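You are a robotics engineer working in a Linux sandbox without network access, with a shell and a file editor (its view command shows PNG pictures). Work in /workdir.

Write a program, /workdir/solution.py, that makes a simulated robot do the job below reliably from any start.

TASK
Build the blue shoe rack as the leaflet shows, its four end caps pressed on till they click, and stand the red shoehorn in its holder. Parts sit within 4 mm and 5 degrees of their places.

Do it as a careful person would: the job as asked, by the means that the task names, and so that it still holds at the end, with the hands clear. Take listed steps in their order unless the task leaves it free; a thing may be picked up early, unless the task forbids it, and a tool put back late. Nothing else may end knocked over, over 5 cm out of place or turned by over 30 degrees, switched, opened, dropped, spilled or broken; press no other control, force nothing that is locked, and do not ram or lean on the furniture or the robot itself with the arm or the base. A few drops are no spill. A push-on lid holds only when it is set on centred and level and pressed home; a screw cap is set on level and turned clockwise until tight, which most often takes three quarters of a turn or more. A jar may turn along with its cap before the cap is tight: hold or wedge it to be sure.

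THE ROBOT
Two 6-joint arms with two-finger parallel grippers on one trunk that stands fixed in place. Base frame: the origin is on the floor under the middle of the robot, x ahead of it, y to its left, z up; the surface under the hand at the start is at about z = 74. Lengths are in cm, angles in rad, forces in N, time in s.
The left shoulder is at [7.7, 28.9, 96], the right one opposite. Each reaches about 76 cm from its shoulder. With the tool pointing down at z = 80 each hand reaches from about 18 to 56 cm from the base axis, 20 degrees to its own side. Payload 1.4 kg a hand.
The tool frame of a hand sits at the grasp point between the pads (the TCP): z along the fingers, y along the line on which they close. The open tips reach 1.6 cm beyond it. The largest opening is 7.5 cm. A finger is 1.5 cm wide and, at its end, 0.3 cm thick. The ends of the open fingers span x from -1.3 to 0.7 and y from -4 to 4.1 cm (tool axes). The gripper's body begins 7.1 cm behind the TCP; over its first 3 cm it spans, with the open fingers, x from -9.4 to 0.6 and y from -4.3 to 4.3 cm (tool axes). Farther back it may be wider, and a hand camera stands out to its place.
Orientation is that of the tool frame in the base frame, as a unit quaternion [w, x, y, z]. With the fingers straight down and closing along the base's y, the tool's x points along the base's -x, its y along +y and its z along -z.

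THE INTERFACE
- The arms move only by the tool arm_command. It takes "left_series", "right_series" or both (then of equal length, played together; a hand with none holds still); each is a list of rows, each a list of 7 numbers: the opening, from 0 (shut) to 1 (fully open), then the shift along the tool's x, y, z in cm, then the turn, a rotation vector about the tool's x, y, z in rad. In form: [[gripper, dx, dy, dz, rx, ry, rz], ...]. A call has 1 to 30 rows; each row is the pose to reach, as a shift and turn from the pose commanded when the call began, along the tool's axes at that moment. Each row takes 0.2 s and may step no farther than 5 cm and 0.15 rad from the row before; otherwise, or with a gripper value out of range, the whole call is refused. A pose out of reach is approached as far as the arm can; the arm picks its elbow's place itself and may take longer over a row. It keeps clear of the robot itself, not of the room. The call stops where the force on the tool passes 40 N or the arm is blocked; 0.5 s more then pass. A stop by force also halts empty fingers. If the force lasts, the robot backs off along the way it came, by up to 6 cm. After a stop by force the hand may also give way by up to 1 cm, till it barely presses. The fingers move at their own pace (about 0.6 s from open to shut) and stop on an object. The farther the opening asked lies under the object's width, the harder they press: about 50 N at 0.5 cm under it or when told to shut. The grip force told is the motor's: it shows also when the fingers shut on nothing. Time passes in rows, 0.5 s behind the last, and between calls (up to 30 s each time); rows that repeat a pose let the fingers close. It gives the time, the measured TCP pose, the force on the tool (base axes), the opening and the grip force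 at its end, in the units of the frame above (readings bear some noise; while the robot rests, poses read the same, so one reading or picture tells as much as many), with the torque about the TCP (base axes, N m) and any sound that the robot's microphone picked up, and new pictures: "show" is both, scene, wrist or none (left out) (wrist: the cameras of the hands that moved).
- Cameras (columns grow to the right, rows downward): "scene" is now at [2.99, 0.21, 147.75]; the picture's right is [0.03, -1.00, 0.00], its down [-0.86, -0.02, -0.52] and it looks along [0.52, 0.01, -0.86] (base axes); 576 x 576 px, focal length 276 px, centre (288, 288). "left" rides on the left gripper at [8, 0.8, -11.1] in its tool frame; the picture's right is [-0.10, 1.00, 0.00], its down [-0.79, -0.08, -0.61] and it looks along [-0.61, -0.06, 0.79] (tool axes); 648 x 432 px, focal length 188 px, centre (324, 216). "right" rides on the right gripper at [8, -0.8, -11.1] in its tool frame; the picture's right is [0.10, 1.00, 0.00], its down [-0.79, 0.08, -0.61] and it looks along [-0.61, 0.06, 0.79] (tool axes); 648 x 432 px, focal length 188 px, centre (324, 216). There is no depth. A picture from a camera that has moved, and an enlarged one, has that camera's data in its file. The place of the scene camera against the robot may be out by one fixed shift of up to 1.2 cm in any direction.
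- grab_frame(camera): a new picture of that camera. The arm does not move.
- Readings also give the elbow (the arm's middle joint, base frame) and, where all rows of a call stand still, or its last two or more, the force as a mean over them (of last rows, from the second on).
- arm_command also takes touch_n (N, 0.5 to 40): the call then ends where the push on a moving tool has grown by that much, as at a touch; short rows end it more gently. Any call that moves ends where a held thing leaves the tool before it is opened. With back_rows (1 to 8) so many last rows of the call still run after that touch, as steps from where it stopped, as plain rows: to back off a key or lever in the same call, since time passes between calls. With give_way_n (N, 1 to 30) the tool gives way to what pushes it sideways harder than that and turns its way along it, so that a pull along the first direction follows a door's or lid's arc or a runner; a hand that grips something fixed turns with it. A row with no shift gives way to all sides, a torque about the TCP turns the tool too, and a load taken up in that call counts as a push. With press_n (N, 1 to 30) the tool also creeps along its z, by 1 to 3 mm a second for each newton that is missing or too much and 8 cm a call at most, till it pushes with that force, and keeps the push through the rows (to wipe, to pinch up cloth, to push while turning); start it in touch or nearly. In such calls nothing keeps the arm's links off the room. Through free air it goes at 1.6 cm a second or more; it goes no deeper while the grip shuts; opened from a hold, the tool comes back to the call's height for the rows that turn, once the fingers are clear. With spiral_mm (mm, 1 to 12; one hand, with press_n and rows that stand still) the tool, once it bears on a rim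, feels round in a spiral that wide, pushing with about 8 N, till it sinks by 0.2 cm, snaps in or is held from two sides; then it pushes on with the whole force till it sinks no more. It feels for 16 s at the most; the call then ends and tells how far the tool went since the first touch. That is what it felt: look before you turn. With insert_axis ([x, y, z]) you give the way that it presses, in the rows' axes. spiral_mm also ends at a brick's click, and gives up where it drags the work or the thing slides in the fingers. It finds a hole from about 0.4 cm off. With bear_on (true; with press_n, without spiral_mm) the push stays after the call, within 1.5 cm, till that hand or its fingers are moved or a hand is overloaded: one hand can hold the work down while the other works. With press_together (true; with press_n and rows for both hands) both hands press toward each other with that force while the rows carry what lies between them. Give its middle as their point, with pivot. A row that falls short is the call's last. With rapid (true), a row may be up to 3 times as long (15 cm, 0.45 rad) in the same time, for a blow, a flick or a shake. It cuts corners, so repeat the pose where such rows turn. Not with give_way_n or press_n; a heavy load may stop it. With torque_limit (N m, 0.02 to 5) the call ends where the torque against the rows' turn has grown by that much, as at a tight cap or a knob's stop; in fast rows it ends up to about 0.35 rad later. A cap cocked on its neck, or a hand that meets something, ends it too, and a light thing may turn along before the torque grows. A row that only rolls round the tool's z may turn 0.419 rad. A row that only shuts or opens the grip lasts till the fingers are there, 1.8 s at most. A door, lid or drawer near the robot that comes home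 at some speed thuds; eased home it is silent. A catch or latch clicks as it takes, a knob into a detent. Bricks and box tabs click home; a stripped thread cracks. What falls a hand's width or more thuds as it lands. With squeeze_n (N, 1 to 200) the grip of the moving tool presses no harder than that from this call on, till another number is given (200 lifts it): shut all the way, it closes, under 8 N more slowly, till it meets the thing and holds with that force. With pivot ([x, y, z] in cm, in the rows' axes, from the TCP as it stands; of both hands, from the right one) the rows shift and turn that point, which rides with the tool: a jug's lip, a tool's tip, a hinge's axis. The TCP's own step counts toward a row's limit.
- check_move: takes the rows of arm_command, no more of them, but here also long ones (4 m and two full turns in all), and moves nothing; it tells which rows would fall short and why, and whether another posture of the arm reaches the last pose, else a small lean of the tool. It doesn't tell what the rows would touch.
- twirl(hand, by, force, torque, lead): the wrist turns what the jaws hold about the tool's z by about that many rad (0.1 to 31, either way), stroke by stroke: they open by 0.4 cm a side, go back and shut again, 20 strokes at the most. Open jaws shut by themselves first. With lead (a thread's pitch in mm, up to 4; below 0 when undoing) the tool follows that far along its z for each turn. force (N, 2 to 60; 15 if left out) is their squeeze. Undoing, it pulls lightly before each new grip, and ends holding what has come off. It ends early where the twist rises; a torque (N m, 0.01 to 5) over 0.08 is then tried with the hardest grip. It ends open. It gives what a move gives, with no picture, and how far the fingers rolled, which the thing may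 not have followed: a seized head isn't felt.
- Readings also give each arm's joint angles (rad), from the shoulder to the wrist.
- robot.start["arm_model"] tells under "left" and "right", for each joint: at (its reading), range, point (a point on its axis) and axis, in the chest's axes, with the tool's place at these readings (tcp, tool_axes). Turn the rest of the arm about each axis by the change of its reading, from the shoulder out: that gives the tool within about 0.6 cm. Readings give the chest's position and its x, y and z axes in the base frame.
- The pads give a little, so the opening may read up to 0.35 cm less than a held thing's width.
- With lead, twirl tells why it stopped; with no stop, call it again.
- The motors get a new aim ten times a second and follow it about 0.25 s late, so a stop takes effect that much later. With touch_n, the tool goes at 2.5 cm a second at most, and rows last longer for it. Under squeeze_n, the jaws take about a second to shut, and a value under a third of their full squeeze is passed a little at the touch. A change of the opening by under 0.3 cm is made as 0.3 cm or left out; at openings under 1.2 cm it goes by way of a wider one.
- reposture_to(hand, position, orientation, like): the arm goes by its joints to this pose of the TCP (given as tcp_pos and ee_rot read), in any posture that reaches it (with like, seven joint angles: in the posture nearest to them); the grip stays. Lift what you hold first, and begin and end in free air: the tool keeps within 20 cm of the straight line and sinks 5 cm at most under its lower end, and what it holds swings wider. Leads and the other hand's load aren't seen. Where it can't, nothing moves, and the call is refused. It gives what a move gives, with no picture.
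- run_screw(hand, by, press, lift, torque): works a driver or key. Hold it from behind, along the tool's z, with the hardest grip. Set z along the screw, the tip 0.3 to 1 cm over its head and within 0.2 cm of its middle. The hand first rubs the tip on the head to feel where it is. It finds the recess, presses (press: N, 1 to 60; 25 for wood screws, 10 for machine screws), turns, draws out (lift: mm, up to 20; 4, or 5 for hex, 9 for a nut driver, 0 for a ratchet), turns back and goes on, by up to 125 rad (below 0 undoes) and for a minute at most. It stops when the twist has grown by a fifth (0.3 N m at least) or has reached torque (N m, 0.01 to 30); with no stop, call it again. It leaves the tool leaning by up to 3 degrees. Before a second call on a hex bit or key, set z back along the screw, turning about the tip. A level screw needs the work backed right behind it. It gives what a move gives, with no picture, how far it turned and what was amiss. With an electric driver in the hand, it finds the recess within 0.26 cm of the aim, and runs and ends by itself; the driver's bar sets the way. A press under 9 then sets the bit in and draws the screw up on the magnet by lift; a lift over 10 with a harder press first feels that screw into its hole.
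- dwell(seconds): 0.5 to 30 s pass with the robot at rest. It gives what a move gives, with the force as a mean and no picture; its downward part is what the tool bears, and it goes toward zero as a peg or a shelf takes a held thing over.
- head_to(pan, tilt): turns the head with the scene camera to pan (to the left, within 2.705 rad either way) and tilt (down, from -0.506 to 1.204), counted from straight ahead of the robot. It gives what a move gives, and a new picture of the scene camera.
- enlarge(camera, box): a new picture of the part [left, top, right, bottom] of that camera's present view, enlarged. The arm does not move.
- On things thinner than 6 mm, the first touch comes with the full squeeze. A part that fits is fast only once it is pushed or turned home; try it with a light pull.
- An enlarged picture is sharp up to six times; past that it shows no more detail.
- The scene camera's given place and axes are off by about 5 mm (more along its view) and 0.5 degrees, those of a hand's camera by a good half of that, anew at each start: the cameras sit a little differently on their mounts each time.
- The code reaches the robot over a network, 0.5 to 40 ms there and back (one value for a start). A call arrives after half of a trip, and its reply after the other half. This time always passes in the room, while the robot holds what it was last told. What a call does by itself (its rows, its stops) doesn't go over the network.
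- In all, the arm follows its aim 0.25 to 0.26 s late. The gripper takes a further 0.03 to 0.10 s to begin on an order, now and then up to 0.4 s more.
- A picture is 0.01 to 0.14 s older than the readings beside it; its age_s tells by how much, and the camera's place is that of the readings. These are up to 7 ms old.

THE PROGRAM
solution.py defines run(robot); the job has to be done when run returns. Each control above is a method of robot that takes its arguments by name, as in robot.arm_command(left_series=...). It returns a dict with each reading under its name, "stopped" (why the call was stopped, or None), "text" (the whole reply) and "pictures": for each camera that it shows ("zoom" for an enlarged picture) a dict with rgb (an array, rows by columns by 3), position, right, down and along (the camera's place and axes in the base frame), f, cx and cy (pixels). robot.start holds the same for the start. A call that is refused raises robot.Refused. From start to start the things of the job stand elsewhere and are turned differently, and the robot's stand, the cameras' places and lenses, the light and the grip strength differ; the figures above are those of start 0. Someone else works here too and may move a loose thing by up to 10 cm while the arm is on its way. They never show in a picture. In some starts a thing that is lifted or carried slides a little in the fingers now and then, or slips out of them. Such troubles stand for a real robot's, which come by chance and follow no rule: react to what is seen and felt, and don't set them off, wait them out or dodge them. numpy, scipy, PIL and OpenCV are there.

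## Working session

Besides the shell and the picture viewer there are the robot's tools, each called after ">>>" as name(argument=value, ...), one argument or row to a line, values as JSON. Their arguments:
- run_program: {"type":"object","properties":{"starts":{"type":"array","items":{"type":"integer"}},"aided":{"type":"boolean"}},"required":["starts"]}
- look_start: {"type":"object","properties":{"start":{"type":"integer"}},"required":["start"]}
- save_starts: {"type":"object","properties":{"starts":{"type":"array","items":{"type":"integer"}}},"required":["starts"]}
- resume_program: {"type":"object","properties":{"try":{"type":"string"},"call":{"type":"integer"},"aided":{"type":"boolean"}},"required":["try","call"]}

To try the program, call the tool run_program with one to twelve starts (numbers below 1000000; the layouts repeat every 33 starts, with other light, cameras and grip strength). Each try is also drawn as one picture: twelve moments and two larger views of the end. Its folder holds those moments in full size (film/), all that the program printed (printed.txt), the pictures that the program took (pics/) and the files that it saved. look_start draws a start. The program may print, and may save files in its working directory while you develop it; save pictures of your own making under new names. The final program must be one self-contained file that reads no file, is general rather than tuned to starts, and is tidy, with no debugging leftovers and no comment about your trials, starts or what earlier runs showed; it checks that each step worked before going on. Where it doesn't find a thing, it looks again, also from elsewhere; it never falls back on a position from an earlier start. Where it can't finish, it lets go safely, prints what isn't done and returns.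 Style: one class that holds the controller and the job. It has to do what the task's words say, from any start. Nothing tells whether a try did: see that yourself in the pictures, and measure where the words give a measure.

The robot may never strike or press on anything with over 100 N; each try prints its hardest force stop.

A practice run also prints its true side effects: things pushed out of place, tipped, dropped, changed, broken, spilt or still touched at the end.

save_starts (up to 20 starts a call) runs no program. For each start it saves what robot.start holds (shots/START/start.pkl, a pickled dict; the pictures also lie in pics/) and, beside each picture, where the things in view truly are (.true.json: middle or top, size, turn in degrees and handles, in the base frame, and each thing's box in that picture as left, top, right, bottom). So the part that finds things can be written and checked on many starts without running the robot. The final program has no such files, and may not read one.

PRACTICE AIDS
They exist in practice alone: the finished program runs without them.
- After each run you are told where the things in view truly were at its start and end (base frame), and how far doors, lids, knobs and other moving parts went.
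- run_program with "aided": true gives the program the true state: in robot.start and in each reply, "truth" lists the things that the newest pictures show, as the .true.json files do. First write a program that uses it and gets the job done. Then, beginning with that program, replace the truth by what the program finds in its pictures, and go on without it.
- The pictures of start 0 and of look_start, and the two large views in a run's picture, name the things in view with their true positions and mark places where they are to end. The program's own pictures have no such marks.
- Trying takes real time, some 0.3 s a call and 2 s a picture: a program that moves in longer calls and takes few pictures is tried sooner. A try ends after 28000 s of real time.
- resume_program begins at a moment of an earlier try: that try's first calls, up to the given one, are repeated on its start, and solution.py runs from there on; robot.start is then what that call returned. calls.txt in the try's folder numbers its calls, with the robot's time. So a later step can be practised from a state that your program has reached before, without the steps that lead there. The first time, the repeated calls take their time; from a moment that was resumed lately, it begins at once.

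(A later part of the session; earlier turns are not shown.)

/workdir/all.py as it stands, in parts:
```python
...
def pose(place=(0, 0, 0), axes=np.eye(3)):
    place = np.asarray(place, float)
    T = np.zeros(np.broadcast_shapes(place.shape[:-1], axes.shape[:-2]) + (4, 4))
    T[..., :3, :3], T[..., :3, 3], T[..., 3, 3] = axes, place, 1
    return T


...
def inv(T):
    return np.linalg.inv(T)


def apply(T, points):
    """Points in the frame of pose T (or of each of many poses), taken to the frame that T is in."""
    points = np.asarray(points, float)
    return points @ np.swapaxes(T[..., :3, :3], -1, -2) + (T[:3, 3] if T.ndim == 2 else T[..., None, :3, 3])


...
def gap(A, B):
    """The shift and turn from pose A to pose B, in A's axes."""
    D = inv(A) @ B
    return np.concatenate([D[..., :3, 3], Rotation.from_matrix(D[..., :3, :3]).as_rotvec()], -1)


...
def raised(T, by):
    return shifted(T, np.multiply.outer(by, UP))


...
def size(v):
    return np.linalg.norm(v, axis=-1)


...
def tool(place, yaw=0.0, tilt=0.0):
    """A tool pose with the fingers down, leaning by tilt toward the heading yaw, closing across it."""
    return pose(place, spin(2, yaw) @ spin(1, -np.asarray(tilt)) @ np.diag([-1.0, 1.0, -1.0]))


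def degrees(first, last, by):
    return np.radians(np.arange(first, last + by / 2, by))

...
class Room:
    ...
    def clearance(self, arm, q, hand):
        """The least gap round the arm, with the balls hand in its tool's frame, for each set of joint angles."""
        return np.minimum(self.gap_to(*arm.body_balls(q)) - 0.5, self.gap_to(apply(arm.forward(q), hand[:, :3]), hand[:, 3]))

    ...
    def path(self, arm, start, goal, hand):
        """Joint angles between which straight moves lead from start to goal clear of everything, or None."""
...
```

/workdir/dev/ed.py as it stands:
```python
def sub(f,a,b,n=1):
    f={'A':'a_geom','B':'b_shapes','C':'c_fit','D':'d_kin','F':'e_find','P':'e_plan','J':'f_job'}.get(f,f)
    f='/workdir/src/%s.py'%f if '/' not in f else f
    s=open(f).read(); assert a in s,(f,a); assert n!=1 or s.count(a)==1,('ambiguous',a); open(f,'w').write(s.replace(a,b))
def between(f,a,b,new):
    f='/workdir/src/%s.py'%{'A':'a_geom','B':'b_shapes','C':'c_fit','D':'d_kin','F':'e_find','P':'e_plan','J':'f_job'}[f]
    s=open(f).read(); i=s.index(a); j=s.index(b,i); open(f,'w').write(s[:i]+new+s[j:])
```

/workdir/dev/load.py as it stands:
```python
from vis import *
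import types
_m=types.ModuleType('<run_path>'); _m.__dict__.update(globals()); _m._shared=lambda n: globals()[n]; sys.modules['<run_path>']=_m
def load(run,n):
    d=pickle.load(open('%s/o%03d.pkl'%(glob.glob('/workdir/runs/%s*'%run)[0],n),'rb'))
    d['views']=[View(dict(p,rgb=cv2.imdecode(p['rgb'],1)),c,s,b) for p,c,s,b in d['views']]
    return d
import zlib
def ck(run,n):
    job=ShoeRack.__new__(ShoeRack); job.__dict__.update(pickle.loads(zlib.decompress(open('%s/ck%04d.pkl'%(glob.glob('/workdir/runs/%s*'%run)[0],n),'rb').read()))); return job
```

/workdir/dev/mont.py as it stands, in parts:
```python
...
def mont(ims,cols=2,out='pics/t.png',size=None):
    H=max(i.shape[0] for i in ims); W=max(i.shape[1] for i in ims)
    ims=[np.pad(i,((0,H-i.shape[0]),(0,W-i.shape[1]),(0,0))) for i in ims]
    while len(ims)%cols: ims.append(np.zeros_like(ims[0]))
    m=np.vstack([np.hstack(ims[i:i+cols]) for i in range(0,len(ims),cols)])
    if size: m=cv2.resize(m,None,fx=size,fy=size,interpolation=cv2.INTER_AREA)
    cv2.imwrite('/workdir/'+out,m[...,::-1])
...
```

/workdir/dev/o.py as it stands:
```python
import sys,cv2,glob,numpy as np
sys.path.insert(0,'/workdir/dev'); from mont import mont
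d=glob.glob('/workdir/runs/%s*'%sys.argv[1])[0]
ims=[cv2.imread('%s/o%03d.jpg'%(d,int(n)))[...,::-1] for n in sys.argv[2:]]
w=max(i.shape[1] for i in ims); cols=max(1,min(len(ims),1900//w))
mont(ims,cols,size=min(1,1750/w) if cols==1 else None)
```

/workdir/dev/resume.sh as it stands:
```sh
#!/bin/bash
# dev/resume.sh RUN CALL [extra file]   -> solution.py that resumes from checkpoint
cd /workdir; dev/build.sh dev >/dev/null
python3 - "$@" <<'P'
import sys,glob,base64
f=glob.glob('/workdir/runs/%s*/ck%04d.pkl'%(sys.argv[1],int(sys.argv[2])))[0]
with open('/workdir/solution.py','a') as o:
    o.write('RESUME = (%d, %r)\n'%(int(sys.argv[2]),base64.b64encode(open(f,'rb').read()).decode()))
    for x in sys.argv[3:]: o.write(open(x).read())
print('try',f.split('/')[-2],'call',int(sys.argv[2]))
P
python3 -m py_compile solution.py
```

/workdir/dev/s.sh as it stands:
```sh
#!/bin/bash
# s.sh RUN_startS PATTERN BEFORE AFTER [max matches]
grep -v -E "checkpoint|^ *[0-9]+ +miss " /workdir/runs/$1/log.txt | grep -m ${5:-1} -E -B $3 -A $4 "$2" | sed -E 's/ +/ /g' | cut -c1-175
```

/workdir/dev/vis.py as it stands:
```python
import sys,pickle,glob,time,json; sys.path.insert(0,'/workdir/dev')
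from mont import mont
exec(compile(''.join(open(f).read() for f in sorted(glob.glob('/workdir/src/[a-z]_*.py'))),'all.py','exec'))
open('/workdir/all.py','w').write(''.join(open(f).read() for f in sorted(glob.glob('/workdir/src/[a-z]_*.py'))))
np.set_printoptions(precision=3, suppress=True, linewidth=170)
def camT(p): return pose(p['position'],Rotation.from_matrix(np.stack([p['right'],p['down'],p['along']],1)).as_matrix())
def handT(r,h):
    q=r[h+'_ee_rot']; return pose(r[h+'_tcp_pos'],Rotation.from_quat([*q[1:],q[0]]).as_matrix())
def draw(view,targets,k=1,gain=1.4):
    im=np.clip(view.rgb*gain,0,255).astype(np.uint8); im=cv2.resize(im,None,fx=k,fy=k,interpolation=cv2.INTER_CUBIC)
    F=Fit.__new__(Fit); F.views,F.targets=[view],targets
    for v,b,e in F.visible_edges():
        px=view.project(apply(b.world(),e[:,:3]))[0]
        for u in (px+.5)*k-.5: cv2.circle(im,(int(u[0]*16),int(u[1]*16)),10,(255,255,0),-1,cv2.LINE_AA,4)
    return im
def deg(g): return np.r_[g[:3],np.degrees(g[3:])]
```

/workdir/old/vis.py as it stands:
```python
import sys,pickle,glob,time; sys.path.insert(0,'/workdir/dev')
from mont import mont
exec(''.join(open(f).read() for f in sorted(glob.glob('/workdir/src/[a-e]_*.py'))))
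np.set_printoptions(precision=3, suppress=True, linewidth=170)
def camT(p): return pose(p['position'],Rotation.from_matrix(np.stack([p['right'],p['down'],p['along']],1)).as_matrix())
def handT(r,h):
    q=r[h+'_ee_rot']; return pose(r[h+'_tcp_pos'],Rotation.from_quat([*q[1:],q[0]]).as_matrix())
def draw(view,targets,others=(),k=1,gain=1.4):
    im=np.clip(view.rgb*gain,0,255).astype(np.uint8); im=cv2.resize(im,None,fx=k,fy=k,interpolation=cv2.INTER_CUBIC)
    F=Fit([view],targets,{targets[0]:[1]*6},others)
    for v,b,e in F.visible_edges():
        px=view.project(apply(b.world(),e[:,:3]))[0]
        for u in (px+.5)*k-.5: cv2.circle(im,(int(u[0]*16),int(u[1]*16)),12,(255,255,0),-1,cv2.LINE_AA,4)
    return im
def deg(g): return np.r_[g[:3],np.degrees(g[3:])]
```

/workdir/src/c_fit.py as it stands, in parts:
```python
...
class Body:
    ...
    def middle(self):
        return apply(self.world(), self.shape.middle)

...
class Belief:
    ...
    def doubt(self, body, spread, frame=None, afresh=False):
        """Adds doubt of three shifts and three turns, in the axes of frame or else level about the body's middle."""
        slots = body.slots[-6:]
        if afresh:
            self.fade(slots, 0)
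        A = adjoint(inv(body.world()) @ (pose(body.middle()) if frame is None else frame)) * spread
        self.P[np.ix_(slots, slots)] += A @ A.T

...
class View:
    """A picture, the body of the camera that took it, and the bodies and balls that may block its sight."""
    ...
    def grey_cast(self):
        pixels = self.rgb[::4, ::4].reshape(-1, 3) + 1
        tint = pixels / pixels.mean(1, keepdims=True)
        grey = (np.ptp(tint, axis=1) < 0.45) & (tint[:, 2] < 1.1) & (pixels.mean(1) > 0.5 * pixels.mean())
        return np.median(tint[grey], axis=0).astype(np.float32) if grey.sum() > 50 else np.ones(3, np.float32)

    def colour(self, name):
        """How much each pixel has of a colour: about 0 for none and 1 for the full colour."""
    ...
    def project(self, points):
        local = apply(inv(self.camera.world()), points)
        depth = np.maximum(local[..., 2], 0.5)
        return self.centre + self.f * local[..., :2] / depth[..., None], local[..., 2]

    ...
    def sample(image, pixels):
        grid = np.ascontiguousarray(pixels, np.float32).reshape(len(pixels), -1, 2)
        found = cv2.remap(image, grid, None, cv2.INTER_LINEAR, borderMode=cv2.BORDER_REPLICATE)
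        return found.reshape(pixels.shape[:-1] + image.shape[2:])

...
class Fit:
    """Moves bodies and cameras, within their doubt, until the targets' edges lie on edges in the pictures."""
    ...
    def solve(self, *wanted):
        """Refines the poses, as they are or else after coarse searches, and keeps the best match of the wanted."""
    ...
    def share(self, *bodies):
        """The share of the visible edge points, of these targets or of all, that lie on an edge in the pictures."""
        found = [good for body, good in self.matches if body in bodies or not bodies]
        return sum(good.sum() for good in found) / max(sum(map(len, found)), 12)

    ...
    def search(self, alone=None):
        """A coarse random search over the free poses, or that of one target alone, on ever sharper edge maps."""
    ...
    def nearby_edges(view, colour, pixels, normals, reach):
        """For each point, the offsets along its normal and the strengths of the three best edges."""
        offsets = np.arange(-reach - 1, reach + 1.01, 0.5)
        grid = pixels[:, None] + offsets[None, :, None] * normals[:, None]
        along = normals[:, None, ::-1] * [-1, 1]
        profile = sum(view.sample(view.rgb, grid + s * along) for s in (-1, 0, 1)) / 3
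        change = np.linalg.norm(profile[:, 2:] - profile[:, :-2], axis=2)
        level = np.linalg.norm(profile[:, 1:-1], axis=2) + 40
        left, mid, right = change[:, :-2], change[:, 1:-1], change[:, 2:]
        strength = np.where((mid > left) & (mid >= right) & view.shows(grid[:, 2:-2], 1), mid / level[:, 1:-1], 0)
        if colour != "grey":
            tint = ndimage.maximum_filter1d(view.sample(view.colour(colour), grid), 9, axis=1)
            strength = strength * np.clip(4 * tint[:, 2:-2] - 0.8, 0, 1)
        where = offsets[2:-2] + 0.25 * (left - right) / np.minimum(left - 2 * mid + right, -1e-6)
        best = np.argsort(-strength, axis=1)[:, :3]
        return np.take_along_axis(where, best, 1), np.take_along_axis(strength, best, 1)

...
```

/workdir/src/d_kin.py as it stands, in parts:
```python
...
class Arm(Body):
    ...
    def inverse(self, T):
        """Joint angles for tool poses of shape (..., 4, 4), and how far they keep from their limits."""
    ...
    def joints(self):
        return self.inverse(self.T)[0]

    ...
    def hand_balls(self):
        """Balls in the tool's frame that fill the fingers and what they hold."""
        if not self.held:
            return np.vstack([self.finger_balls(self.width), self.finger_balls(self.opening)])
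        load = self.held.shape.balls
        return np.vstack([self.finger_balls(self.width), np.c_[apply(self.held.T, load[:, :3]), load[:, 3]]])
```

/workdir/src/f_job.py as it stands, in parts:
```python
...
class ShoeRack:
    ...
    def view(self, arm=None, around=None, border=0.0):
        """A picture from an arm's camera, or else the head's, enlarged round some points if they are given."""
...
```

```bash
cd /workdir && grep -E "CAP|review|look" runs/021_start13/log.txt | grep -v -E "handiness|checkpoint|FOOT" | sed -E 's/ +/ /g' | cut -c1-150 | head -70 | tail -52; python3 dev/o.py 021_start13 45 46 123 124 125
```

```text
 335 obs#46 FAIL CAP 0.34/146 moved 0.00 
 335 review c211
 347 obs#52 OK CAP 0.90/174 moved 0.00 
 347 obs#53 OK CAP 0.92/172 moved 0.20 
 347 find CAP(0.0 0.0 0.0|0) None => False
 347 stopover CAP(69.6 -5.3 74.0|0) => 9.35 Plan(8.3 right CAP@(69.0 -5.7 75.8|h30 t50 l0) ->(43.0 -38.0 74.0|0))
 347 shift Plan(8.3 right CAP@(69.0 -5.7 75.8|h30 t50 l0) ->(43.0 -38.0 74.0|0)) c222
 347 pick Plan(8.3 right CAP@(69.0 -5.7 75.8|h30 t50 l0) ->(43.0 -38.0 74.0|0)) c222
 365 obs#54 OK CAP 0.89/139 moved 0.24 
 370 obs#55 OK CAP 0.85/148 moved 0.23 
 374 obs#56 FAIL CAP 0.14/125 moved 0.00 
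 382 obs#57 FAIL CAP 0.21/112 moved 0.00 
 402 obs#58 OK CAP 0.39/112 moved 0.53 
 408 obs#59 OK CAP 0.91/142 moved 0.79 
 700 review c417
 714 obs#90 OK CAP 0.90/174 moved 0.00 
 714 obs#91 FAIL CAP 0.00/137 moved 0.00 
 714 obs#92 OK CAP 0.92/173 moved 0.25 
 714 find CAP(65.8 -40.7 74.0|-0) None => True
 714 find CAP(0.0 0.0 0.0|0) None => False
 813 review c517
 822 obs#108 OK CAP 0.91/174 moved 0.00 
 822 obs#109 OK CAP 0.93/173 moved 0.00 
 822 find CAP(0.0 0.0 0.0|0) None => False
 822 pick Plan(4.6 right CAP@(65.2 -40.7 75.9|h-0 t38 l0) ->(40.4 15.2 92.5|-67)) c525
 832 obs#110 OK CAP 0.95/152 moved 0.23 | CAP err [19.36 -2.32 0.04]
 838 obs#111 OK CAP 0.95/152 moved 0.09 | CAP err [19.41 -2.3 0.04]
 842 obs#112 OK CAP 0.71/149 moved 0.21 | CAP err [19.42 -2.23 0.04]
 905 pick Plan(2.8 right CAP@(46.0 -44.5 76.0|h-0 t20 l0) ->(50.8 -9.8 92.4|-67)) c576
 920 obs#117 OK CAP 0.90/165 moved 0.19 | CAP err [-0.04 -6.06 0.04]
 924 obs#118 OK CAP 0.77/155 moved 0.18 | CAP err [-0.03 -5.98 0.04]
 970 overlook right c616
 976 obs#123 OK CAP 0.75/171 moved 0.96 
 976 find CAP(43.7 -37.8 74.0|-0) right => True
 976 pick Plan(1.5 right CAP@(43.7 -37.7 76.1|h-105 t10 l0) ->(22.2 7.8 92.5|-67)) c619
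 986 obs#124 OK CAP 0.89/171 moved 0.29 | CAP err [-2.65 0.59 0.04]
 993 obs#125 OK CAP 0.92/171 moved 0.37 | CAP err [-2.67 0.67 -0.06]
1006 review c632
1018 obs#129 FAIL CAP 0.00/127 moved 0.00 | CAP err [-3.21 0.68 0.04]
1018 find CAP(0.0 0.0 0.0|0) None => False
1018 overlook right c640
1026 obs#130 OK CAP 0.75/171 moved 0.75 
1026 find CAP(44.2 -37.9 74.0|-0) right => True
1026 pick Plan(1.5 right CAP@(44.1 -37.9 76.1|h-0 t10 l0) ->(22.3 7.8 92.5|-67)) c644
1033 obs#131 OK CAP 0.88/171 moved 0.17 | CAP err [-2.77 0.5 0.04]
1037 obs#132 OK CAP 0.80/162 moved 0.06 | CAP err [-2.77 0.47 0.04]
1085 overlook right c682
1097 obs#137 OK CAP 0.72/171 moved 0.35 
1097 find CAP(46.6 -39.0 74.0|0) right => True
1097 pick Plan(0.8 right CAP@(46.6 -39.0 76.1|h0 t0 l0) ->(32.6 -17.3 92.5|-67)) c686
1102 obs#138 OK CAP 0.85/170 moved 0.12 | CAP err [-0.62 -0.37 0.04]
1109 obs#139 OK CAP 0.89/170 moved 0.16 | CAP err [-0.6 -0.3 0.04]
```

View /workdir/pics/t.png

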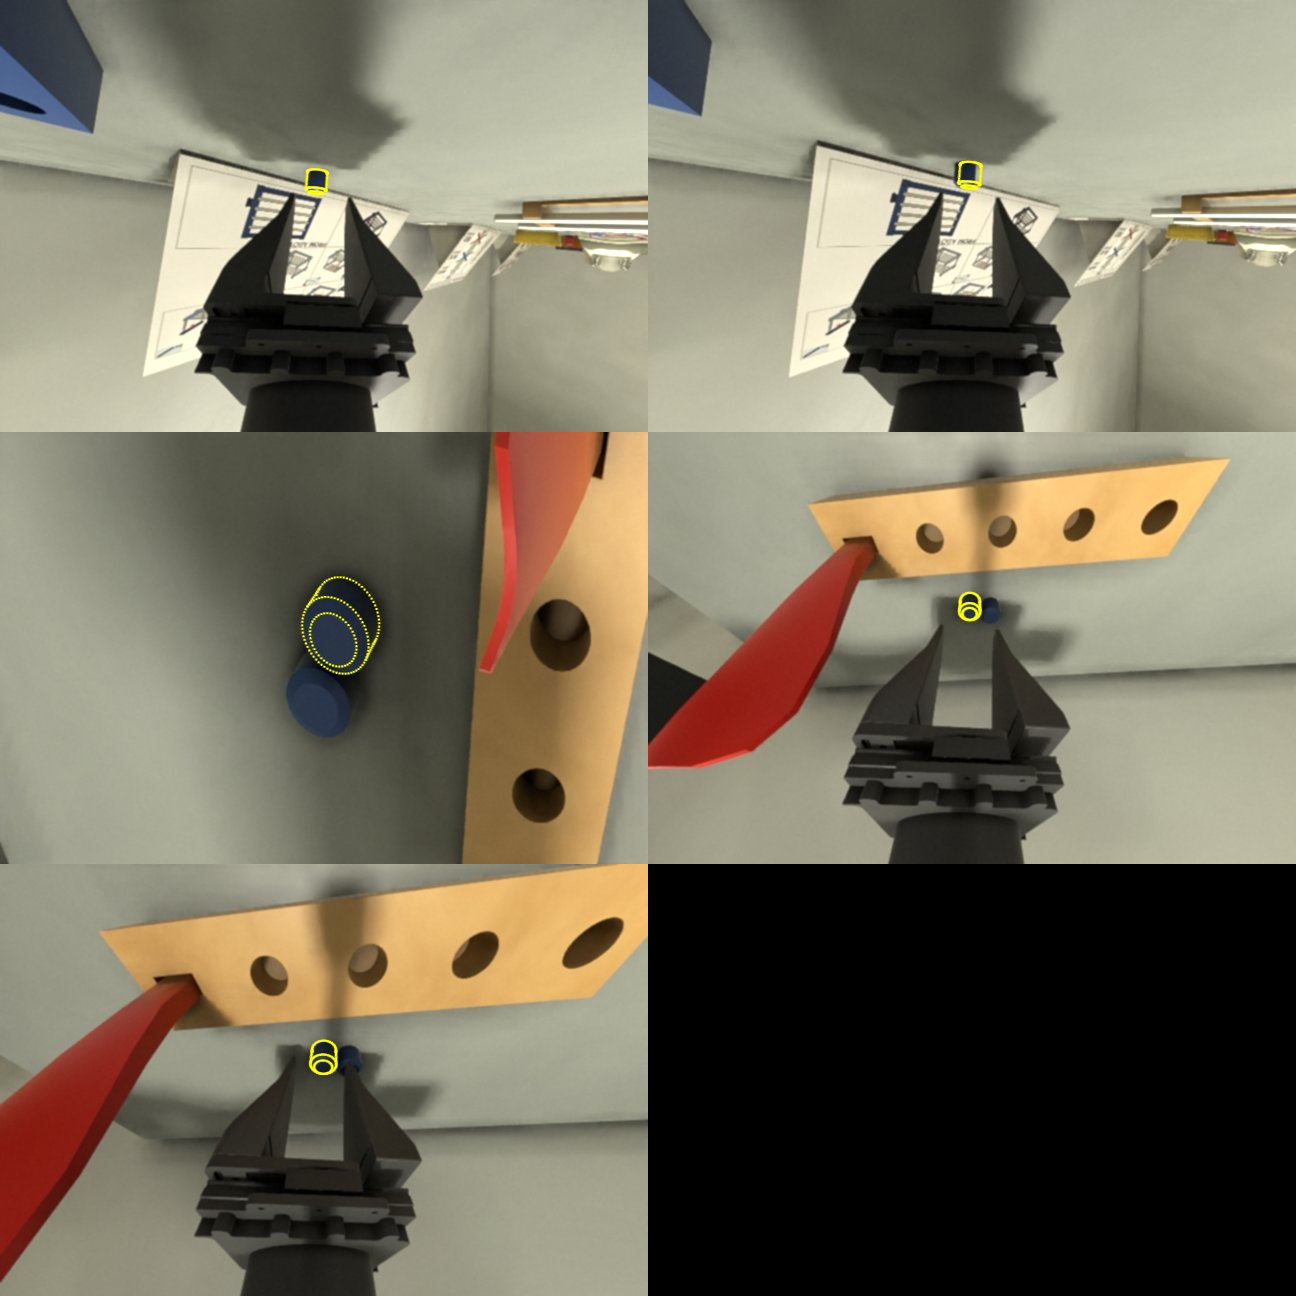

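```bash
cd /workdir && grep -E "let_go|fit_part|Setback" runs/020_start2/log.txt | grep -v checkpoint | sed -E 's/ +/ /g' | cut -c1-100 | head -16; echo; grep -h -E "pick Plan.*FRAME.* l-?[12][0-9]" -A 12 runs/02*/log.txt | grep -v checkpoint | sed -E 's/ +/ /g' | cut -c1-130 | tail -30; echo;  grep -E "!! Setback.*(not where|slipped|not to be seen)" runs/019*/log.txt runs/02*/log.txt | sed -E 's/ +/ /g' | uniq | cut -c6-100
```

```text
 87 let_go right None c43
 144 let_go left None c67
 148 fit_part rail(0.0 6.0 2.9|0) c70
 195 let_go left FOOT(28.3 -1.1 74.0|-47) c104
 200 !! Setback the rail does not sit
 208 fit_part rail(0.0 6.0 2.9|0) c120
 238 let_go left FOOT(28.3 -1.1 74.0|-47) c142
 242 fit_part rail(0.0 2.0 2.9|0) c148
 285 let_go left FOOT(28.3 -1.1 74.0|-47) c177
 288 fit_part rail(0.0 -6.0 2.9|0) c183
 354 let_go left FOOT(28.3 -1.1 74.0|-47) c220
 358 fit_part rail(0.0 -2.0 2.9|0) c226
 405 let_go left FOOT(28.3 -1.1 74.0|-47) c252
 409 fit_part post(-13.5 9.8 0.8|0) c258
 474 let_go right FOOT(28.3 -1.1 74.0|-47) c289
 477 fit_part post(13.5 9.8 0.8|0) c295

 689 obs#89 OK FRAME 0.88/264 moved 0.07 | FRAME err [-0.46 0.12 -0.02]
 693 let_go right None c427
 694 fingers 3.59 -> 3.65 F [0.8 0.1 2.1]
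--
 763 pick Plan(9.5 right FRAME@(64.4 -29.5 76.6|h-104 t15 l15) ->(51.0 -22.0 74.0|100)) c471
 763 path right 3 to (63.1 -29.1 81.5|h-104 t15 l15) gaps [2.31 2.5 ]
 777 obs#91 FAIL FRAME 0.10/421 moved 0.00 | FRAME err [-2.81 5.59 0. ]
 777 !! Setback the side frame is not where it was
 777 !! Setback the side frame is not where it was
 777 !! Setback the side frame is not where it was
 777 review c475
 777 path right 2 to (27.2 -30.1 111.9|h26 t43 l-14) gaps [2.5 2.5]
 792 obs#92 OK FOOT 0.86/1239 moved 0.01 
 792 obs#93 OK TRAY 0.83/989 moved 0.01 
 792 obs#94 OK STAND 0.99/293 moved 0.00 
 792 obs#95 FAIL FRAME 0.13/442 moved 0.00 | FRAME err [-2.8 5.59 0. ]
--
 792 pick Plan(13.0 right FRAME@(66.9 -35.1 76.8|h-102 t25 l25) ->(51.0 -22.0 74.0|100)) c488
 792 path right 2 to (64.8 -34.7 81.3|h-102 t25 l25) gaps [2.5 2.5]
 811 obs#101 OK FRAME 0.86/420 moved 0.27 | FRAME err [-0.03 -0.27 0. ]
 816 settle x2 [-0.05 -0.15 -0.11]
 816 obs#102 OK FRAME 0.82/416 moved 0.10 | FRAME err [-0.02 -0.25 0. ]
 818 settle x1 [-0.04 -0.04 0.03]
 820 obs#103 FAIL FRAME 0.21/341 moved 0.00 | FRAME err [-0.42 -0.15 -0.3 ]
 830 settle x4 [ 0.04 -0.05 -0.1 ]
 832 fingers 0 -> 2.51 F [ 3.6 -0.5 7.1]
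 834 obs#104 OK FRAME 0.86/314 moved 0.25 | FRAME err [ 0.56 -0.22 0.38]
 834 set_down right (51.0 -22.0 74.0|100) c505
 834 path right 3 to (51.0 -22.1 83.5|h10 t2 l2) gaps [2.5 2.38]
 847 obs#105 OK FRAME 0.91/312 moved 0.03 | FRAME err [0.33 0.08 0.03]

019_start1/log.txt: 18 !! Setback the rail slipped out of the fingers
019_start1/log.txt: 98 !! Setback the end cap and its seat are not to be seen
019_start1/log.txt: 133 !! Setback the end cap is not where it was
019_start4/log.txt: 137 !! Setback the shoehorn is not where it was
019_start6/log.txt: 15 !! Setback the foot is not where it was
019_start6/log.txt: 155 !! Setback the shoehorn is not where it was
019_start6/log.txt: 156 !! Setback the shoehorn is not where it was
019_start6/log.txt: 157 !! Setback the shoehorn is not where it was
019_start8/log.txt: 122 !! Setback the end cap and its seat are not to be seen
019_start8/log.txt: 181 !! Setback the shoehorn is not where it was
019_start8/log.txt: 182 !! Setback the shoehorn is not where it was
019_start8/log.txt: 183 !! Setback the shoehorn is not where it was
020_start10/log.txt: 758 !! Setback the side frame slipped out of the fingers
020_start12/log.txt: 862 !! Setback the end cap is not where it was
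020_start19/log.txt: 167 !! Setback the rail slipped out of the fingers
020_start5/log.txt: 804 !! Setback the side frame slipped out of the fingers
021_start13/log.txt: 335 !! Setback the end cap is not where it was
021_start16/log.txt:1011 !! Setback the end cap is not where it was
021_start3/log.txt: 590 !! Setback the side frame is not where it was
021_start3/log.txt: 631 !! Setback the side frame slipped out of the fingers
021_start7/log.txt: 777 !! Setback the side frame is not where it was
```

```bash
cd /workdir && grep -E "obs#.*FAIL" runs/021_*/log.txt | sed -E 's/ +/ /g; s/runs.021_//; s/.log.txt//; s/moved.*//' | cut -c1-70 | paste - - | column -t -s $'\t'
```

```text
bash: column: command not found
```

```bash
cd /workdir && grep -E "obs#.*FAIL" runs/021_*/log.txt | sed -E 's/ +/ /g; s/runs.021_start//; s/.log.txt: ?[0-9]+//; s/moved.*//; s/FAIL //' | paste - - -; cd dev; cat > q2.py <<'E'
from load import *
import re,subprocess
for l in subprocess.getoutput('grep -E "obs#.*FAIL" /workdir/runs/021_*/log.txt').split('\n'):
    run=l.split('/')[3]; n=int(re.search(r'obs#(\d+)',l)[1])
    d=pickle.load(open('/workdir/runs/%s/o%03d.pkl'%(run,n),'rb'))
    d['views']=[View(dict(p,rgb=cv2.imdecode(p['rgb'],1)),c,s,b) for p,c,s,b in d['views']]
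    v=d['views'][0]; arm=v.camera.parent
    if arm is None: continue
    b=d['belief']; T0=arm.T
    b.doubt(arm,(.15,.15,.15,.012,.012,.012),arm.T@pose((-4.4,0,-17)))
    t=d['targets'][0]; r0=apply(inv(arm.T),t.middle())
    f=Fit(b,d['views'],list(dict.fromkeys([*d['targets'],*d['landmarks']]))).solve(*d['targets'])
    print(run[9:],n,t.kind and t.kind.name,'held' if t.parent is arm else '',['%.2f'%f.share(x) for x in f.targets[:2]],apply(inv(arm.T),t.middle())-r0,np.degrees(gap(T0,arm.T)[3:]).round(1))
E
python3 q2.py
```

```text
0 obs#113 CAP 0.42/152 	0 obs#119 CAP 0.54/153 	1 obs#108 CAP 0.49/111 
1 obs#114 CAP 0.57/152 	1 obs#120 CAP 0.41/149 	1 obs#125 CAP 0.23/164 
1 obs#126 CAP 0.23/161 	1 obs#129 CAP 0.24/165 	13 obs#46 CAP 0.34/146 
13 obs#56 CAP 0.14/125 	13 obs#57 CAP 0.21/112 	13 obs#91 CAP 0.00/137 
13 obs#129 CAP 0.00/127 	15 obs#120 CAP 0.44/152 	16 obs#114 CAP 0.36/152 
16 obs#120 CAP 0.05/155 	16 obs#124 CAP 0.00/174 	16 obs#129 CAP 0.39/149 
17 obs#56 POST 0.58/90 STAND 0.89/135 	17 obs#126 CAP 0.48/138 	18 obs#109 CAP 0.41/149 
18 obs#130 CAP 0.57/152 	3 obs#80 FRAME 0.55/403 	3 obs#85 FRAME 0.38/378 
7 obs#86 FRAME 0.53/160 	7 obs#91 FRAME 0.10/421 	7 obs#95 FRAME 0.13/442 
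7 obs#103 FRAME 0.21/341 	7 obs#127 CAP 0.34/152 	
0 113 end cap  ['0.47'] [-0.075  0.044 -0.025] [-0.   0.2  0.1]
0 119 end cap  ['0.49'] [-0.047 -0.132 -0.025] [-0.3  0.   0.2]
1 108 end cap  ['0.50'] [-0.179 -0.038  0.079] [-0.1  0.3  0. ]
1 114 end cap  ['0.59'] [-0.048  0.262 -0.023] [0.3 0.1 0.1]
1 120 end cap  ['0.43'] [ 0.005 -0.082 -0.049] [-0.2 -0.1  0.1]
1 125 end cap  ['0.16'] [ 0.085 -0.016  0.049] [-0.1 -0.1  0. ]
1 126 end cap  ['0.22'] [ 0.081 -0.096  0.04 ] [-0.1 -0.   0. ]
1 129 end cap  ['0.82'] [-0.202  0.329 -0.072] [ 0.8  0.3 -0.2]
13 46 end cap  ['0.87'] [-0.044 -0.482  0.02 ] [-0.9  0.2  0.1]
13 56 end cap  ['0.74'] [-0.627 -0.816  0.01 ] [-1.5  1.1  0.5]
13 57 end cap held ['0.26'] [-0.063 -0.129 -0.043] [ 0. -0.  0.]
15 120 end cap  ['0.45'] [-0.154 -0.216  0.061] [-0.5  0.2  0.2]
16 114 end cap  ['0.39'] [-0.058  0.15  -0.066] [0.2 0.  0.1]
16 120 end cap  ['0.05'] [-0.276 -0.194  0.022] [-0.2  0.3  0. ]
16 129 end cap  ['0.36'] [-0.121  0.105  0.029] [0.2 0.1 0. ]
17 56 post  ['0.59', '0.91'] [-0.003  0.246 -0.006] [ 0.2 -0.2  0.3]
17 126 end cap  ['0.62'] [-0.029  0.225 -0.044] [ 0.4 -0.1 -0.1]
18 109 end cap  ['0.43'] [-0.028  0.156 -0.073] [ 0.2 -0.   0.1]
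18 130 end cap  ['0.60'] [-0.037 -0.255  0.004] [-0.6 -0.   0.3]
3 80 side frame  ['0.57'] [ 0.954  0.237 -0.564] [ 0.2 -0.8 -0.4]
7 86 side frame  ['0.61'] [ 0.175  0.231 -0.028] [ 0.4 -0.3  0.5]
7 91 side frame  ['0.10'] [-0.033  0.435  0.02 ] [0.5 0.1 0.5]
7 103 side frame  ['0.51'] [ 0.266  0.502 -0.439] [ 1.1 -0.6  0.2]
7 127 end cap  ['0.44'] [-0.001  0.09   0.004] [ 0.1 -0.1  0. ]
```

```bash
cd /workdir/dev; sed -i "s#glob.glob('/workdir/runs/%s\*'%run)\[0\]#sorted(glob.glob('/workdir/runs/%s*'%run))[0]#g" load.py; sed -i "s#d=glob.glob('/workdir/runs/%s\*'%sys.argv\[1\])\[0\]#d=sorted(glob.glob('/workdir/runs/%s*'%sys.argv[1]))[0]#" o.py; sed -i "s#f=glob.glob('/workdir/runs/%s\*/ck%04d.pkl'%(sys.argv\[1\],int(sys.argv\[2\])))\[0\]#f=sorted(glob.glob('/workdir/runs/%s*/ck%04d.pkl'%(sys.argv[1],int(sys.argv[2]))))[0]#" resume.sh; cat > q3.py <<'E'
from load import *
ims=[]
for run,n in (('021_start1',125),('021_start1',126),('021_start0',113),('021_start16',114),('021_start13',57),('021_start7',127)):
    d=load(run,n); v=d['views'][0]; t=d['targets'][0]
    c=v.project(t.middle())[0].astype(int); k=5
    a=draw(v,[t],k,2.5); r=30
    ims.append(a[(c[1]-r)*k:(c[1]+r)*k,(c[0]-r)*k:(c[0]+r)*k])
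    m=cv2.resize(np.clip(v.colour('blue')[c[1]-r:c[1]+r,c[0]-r:c[0]+r]*255,0,255).astype(np.uint8),None,fx=k,fy=k); ims.append(np.dstack([m]*3))
    print(v.rgb[c[1],c[0]],v.grey_cast(),v.colour('blue')[c[1],c[0]])
mont(ims,6)
E
python3 q3.py; cd ..; dev/s.sh 021_start1 "obs#124 " 3 12
```

```text
[115.21   89.113  56.014] [1.023 1.037 0.937] -0.62159806
[41.413 57.261 93.172] [1.023 1.038 0.935] 0.8949088
[ 7.003  9.364 13.351] [1.108 1.04  0.851] 0.557623
[10.703 13.693 17.664] [1.101 1.03  0.868] 0.51855206
[20.754 25.794 34.752] [1.05  1.042 0.91 ] 0.57034975
[ 5.221  8.714 14.221] [1.029 1.044 0.926] 0.63707405
1097 press right => None
1097 let_go right FOOT(38.0 -6.0 74.0|-54) c667
1099 fingers 3.0 -> 3.03 F [ 1.5 -0.5 1.2]
1101 obs#124 OK FOOT 0.83/1692 CAP 0.86/459 POST 0.86/154 moved 0.12 0.29 
1101 fit_part end cap(13.5 -9.8 18.4|0) c673
1101 overlook right c673
1101 path right 3 to (43.0 -28.5 99.0|h2 t17 l-0) gaps [2.09 2.5 ]
1117 find CAP(0.0 0.0 0.0|0) right => False
1117 overlook right c677
1117 path right 2 to (41.8 -12.8 99.0|h26 t17 l-0) gaps [2.5 2.5]
1120 find CAP(0.0 0.0 0.0|0) right => False
1120 overlook left c679
1120 path right 2 to (27.2 -30.1 111.9|h26 t43 l-14) gaps [2.5 2.5]
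1128 path left 2 to (38.6 18.9 99.0|h-19 t17 l0) gaps [2.5 2.5]
1135 obs#125 FAIL CAP 0.23/164 moved 0.00 
1135 obs#126 FAIL CAP 0.23/161 moved 0.00 
```

View /workdir/pics/t.png

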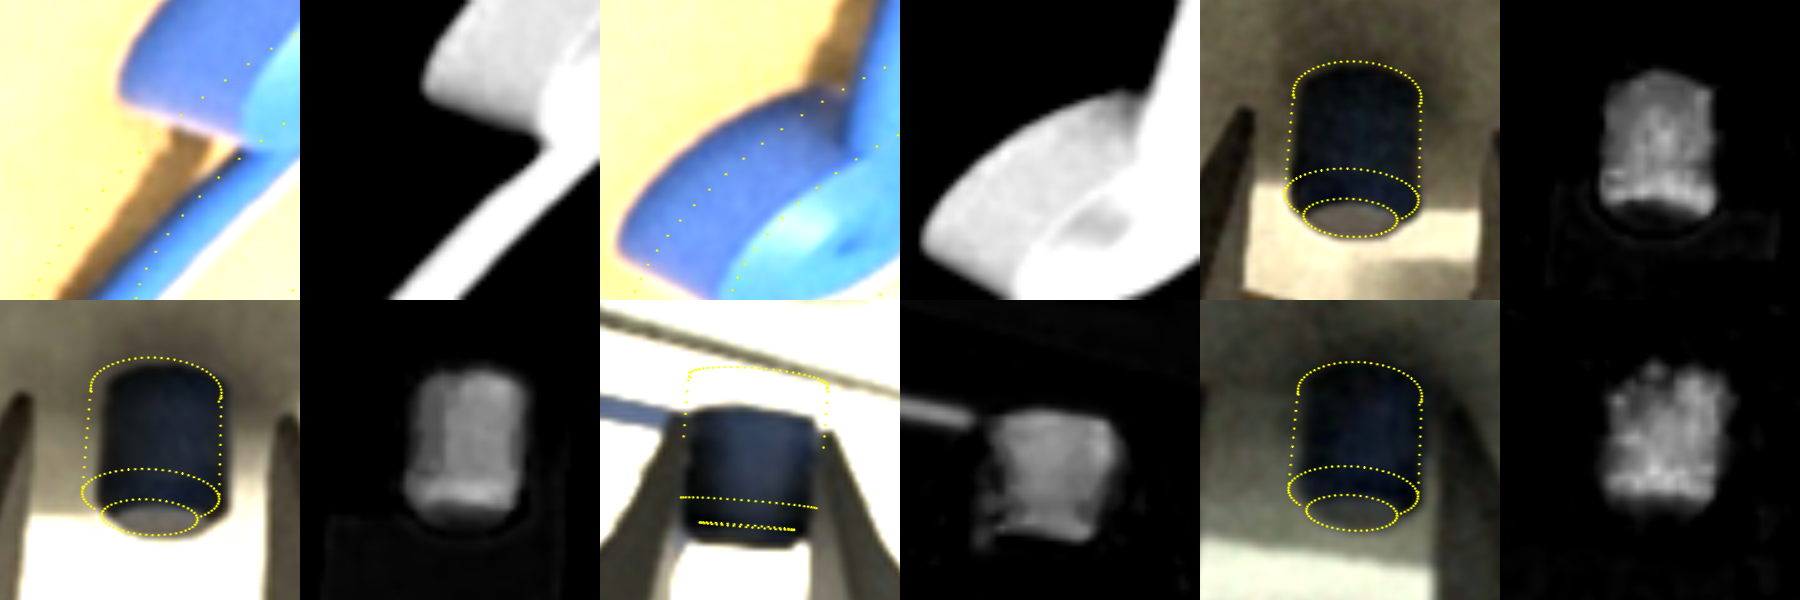

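```bash
cd /workdir/dev; python3 - <<'E'
from ed import *
sub('C','''            tint = ndimage.maximum_filter1d(view.sample(view.colour(colour), grid), 9, axis=1)
            strength = strength * np.clip(4 * tint[:, 2:-2] - 0.8, 0, 1)
''','''            tint = np.clip(4 * view.sample(view.colour(colour), grid) - 0.8, 0, 1)
            farther = np.clip(4 * view.sample(view.colour(colour), 2 * grid - pixels[:, None]) - 0.8, 0, 0.4)
            strength *= np.maximum(ndimage.maximum_filter1d(tint, 9, axis=1)[:, 2:-2], farther.max(1, keepdims=True))
''')
E
python3 q2.py | cut -c1-60 | paste - -; cat > q4.py <<'E'
from load import *
cases=[('021_start3',474,(47.2,-22.8,81.2),0,0),('021_start3',496,(29,-32,82.5),89,2),('021_start14',508,(25,-35.9,82.2),-90,10),('021_start3',496,None,0,0),('020_start2',258,None,0,0)]
if __name__=='__main__':
  for run,c,p,h,t in cases:
    job=ck(run,c); arm=job.right
    q=arm.PARK if p is None else arm.inverse(tool(p,np.radians(h),np.radians(t)))[0]
    room=job.room(arm,[arm.held]); hand=arm.hand_balls()
    print(run,arm.joints(),q, room.clearance(arm,np.linspace(arm.joints(),q,12),hand).round(1))
    t0=time.time(); r=[room.path(arm,arm.joints(),q,hand) for _ in range(6)]; print([None if x is None else (len(x),int(size(np.diff(x,axis=0)*arm.STRIDE).sum())) for x in r],'%.1f'%((time.time()-t0)/6))
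    up=arm.inverse(raised(arm.T,np.array([0,3,7,12,18,25.])));print(' up',up[1],room.clearance(arm,up[0],hand))
E
python3 q4.py
```

```text
0 113 end cap  ['0.92'] [-0.099  0.059  0.03 ] [0.1 0.1 0. ]	0 119 end cap  ['0.85'] [-0.064 -0.105  0.002] [-0.2  0.1  0
1 108 end cap  ['0.81'] [-0.237 -0.022  0.182] [-0.   0.3 -0	1 114 end cap  ['0.90'] [-0.082  0.277  0.036] [0.4 0.1 0. ]
1 120 end cap  ['0.66'] [-0.085 -0.053  0.073] [-0.1  0.1  0	1 125 end cap  ['0.20'] [ 0.01   0.022 -0.035] [ 0.  0. -0.]
1 126 end cap  ['0.24'] [ 0.067 -0.05   0.084] [-0.1 -0.   0	1 129 end cap  ['0.83'] [-0.202  0.328 -0.073] [ 0.8  0.3 -0
13 46 end cap  ['0.88'] [-0.043 -0.483  0.017] [-0.9  0.2  0	13 56 end cap  ['0.85'] [-0.648 -0.81   0.041] [-1.5  1.1  0
13 57 end cap held ['0.39'] [-0.047  0.088 -0.076] [-0.  0. 	15 120 end cap  ['0.83'] [-0.067 -0.219 -0.033] [-0.5  0.   
16 114 end cap  ['0.84'] [-0.12   0.192  0.026] [ 0.3  0.1 -	16 120 end cap  ['0.33'] [-1.556 -0.686  0.089] [-0.7  2.   
16 129 end cap  ['0.79'] [-0.146  0.135  0.072] [0.2 0.2 0. 	17 56 post  ['0.59', '0.91'] [-0.003  0.246 -0.006] [ 0.2 -0
17 126 end cap  ['0.80'] [-0.019  0.226 -0.065] [ 0.4 -0.  -	18 109 end cap  ['0.87'] [-0.064  0.18  -0.025] [0.3 0.1 0. 
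18 130 end cap  ['0.91'] [-0.043 -0.235  0.015] [-0.4 -0.   	3 80 side frame  ['0.58'] [ 0.985  0.229 -0.614] [ 0.1 -1.  
7 86 side frame  ['0.74'] [ 0.156  0.236 -0.014] [ 0.3 -0.2 	7 91 side frame  ['0.12'] [-0.033  0.433  0.02 ] [0.5 0.1 0.
7 103 side frame  ['0.51'] [ 0.268  0.501 -0.446] [ 1.1 -0.6	7 127 end cap  ['0.80'] [-0.025  0.119  0.025] [ 0.2 -0.  -0
021_start3 [1.238 0.445 1.395 0.995 2.086 1.039] [0.157 0.87  1.256 1.016 1.571 0.157] [ 1.   0.2  0.5  2.   2.5  2.5  2.5  2.  -1.9 -2.3 -2.1  1.2]
[None, None, None, (5, 116), None, (5, 74)] 0.5
 up [ 0.541  0.42   0.242 -0.059 -0.522 -0.991] [0.97 2.5  2.5  2.5  2.5  2.5 ]
021_start3 [0.156 0.866 1.237 1.038 1.573 0.167] [ 0.078  0.053  2.431  0.654  1.536 -1.475] [ 1.3 -0.1 -1.1 -1.3 -1.4 -1.4 -0.8 -0.1  1.5  2.5  2.5  2.5]
[None, None, None, (4, 73), None, (5, 88)] 0.1
 up [ 0.498  0.402  0.261  0.051 -0.355 -0.632] [1.27  1.453 2.047 2.5   2.5   2.5  ]
021_start14 [0.051 0.844 1.331 1.125 1.534 0.206] [-0.368 -0.072  2.551  0.599  1.734  1.198] [ 1.5  0.4 -1.  -1.5 -1.3 -1.4 -0.4  1.8  2.5  2.2  1.2  0.1]
[None, None, (4, 84), None, (4, 83), (4, 85)] 0.1
 up [ 0.411  0.319  0.185 -0.006 -0.319 -0.612] [1.488 1.436 2.084 1.357 2.5   2.5  ]
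021_start3 [0.156 0.866 1.237 1.038 1.573 0.167] [ 0.   -0.6   1.8   1.2   1.45 -0.5 ] [1.3 2.1 2.5 2.5 2.5 2.5 2.5 2.5 2.5 2.5 2.5 2.5]
[(3, 85), (3, 72), (3, 71), None, None, None] 0.1
 up [ 0.498  0.402  0.261  0.051 -0.355 -0.632] [1.27  1.453 2.047 2.5   2.5   2.5  ]
020_start2 [-0.041 -0.431  1.757  0.866  1.548 -0.016] [ 0.   -0.6   1.8   1.2   1.45 -0.5 ] [2.5 2.5 2.5 2.5 2.5 2.5 2.5 2.5 2.5 2.5 2.5 2.5]
[(2, 13), (2, 13), (2, 13), (2, 13), (2, 13), (2, 13)] 0.0
 up [ 0.67   0.56   0.399  0.14  -0.514 -1.115] [2.5 2.5 2.5 2.5 2.5 2.5]
```

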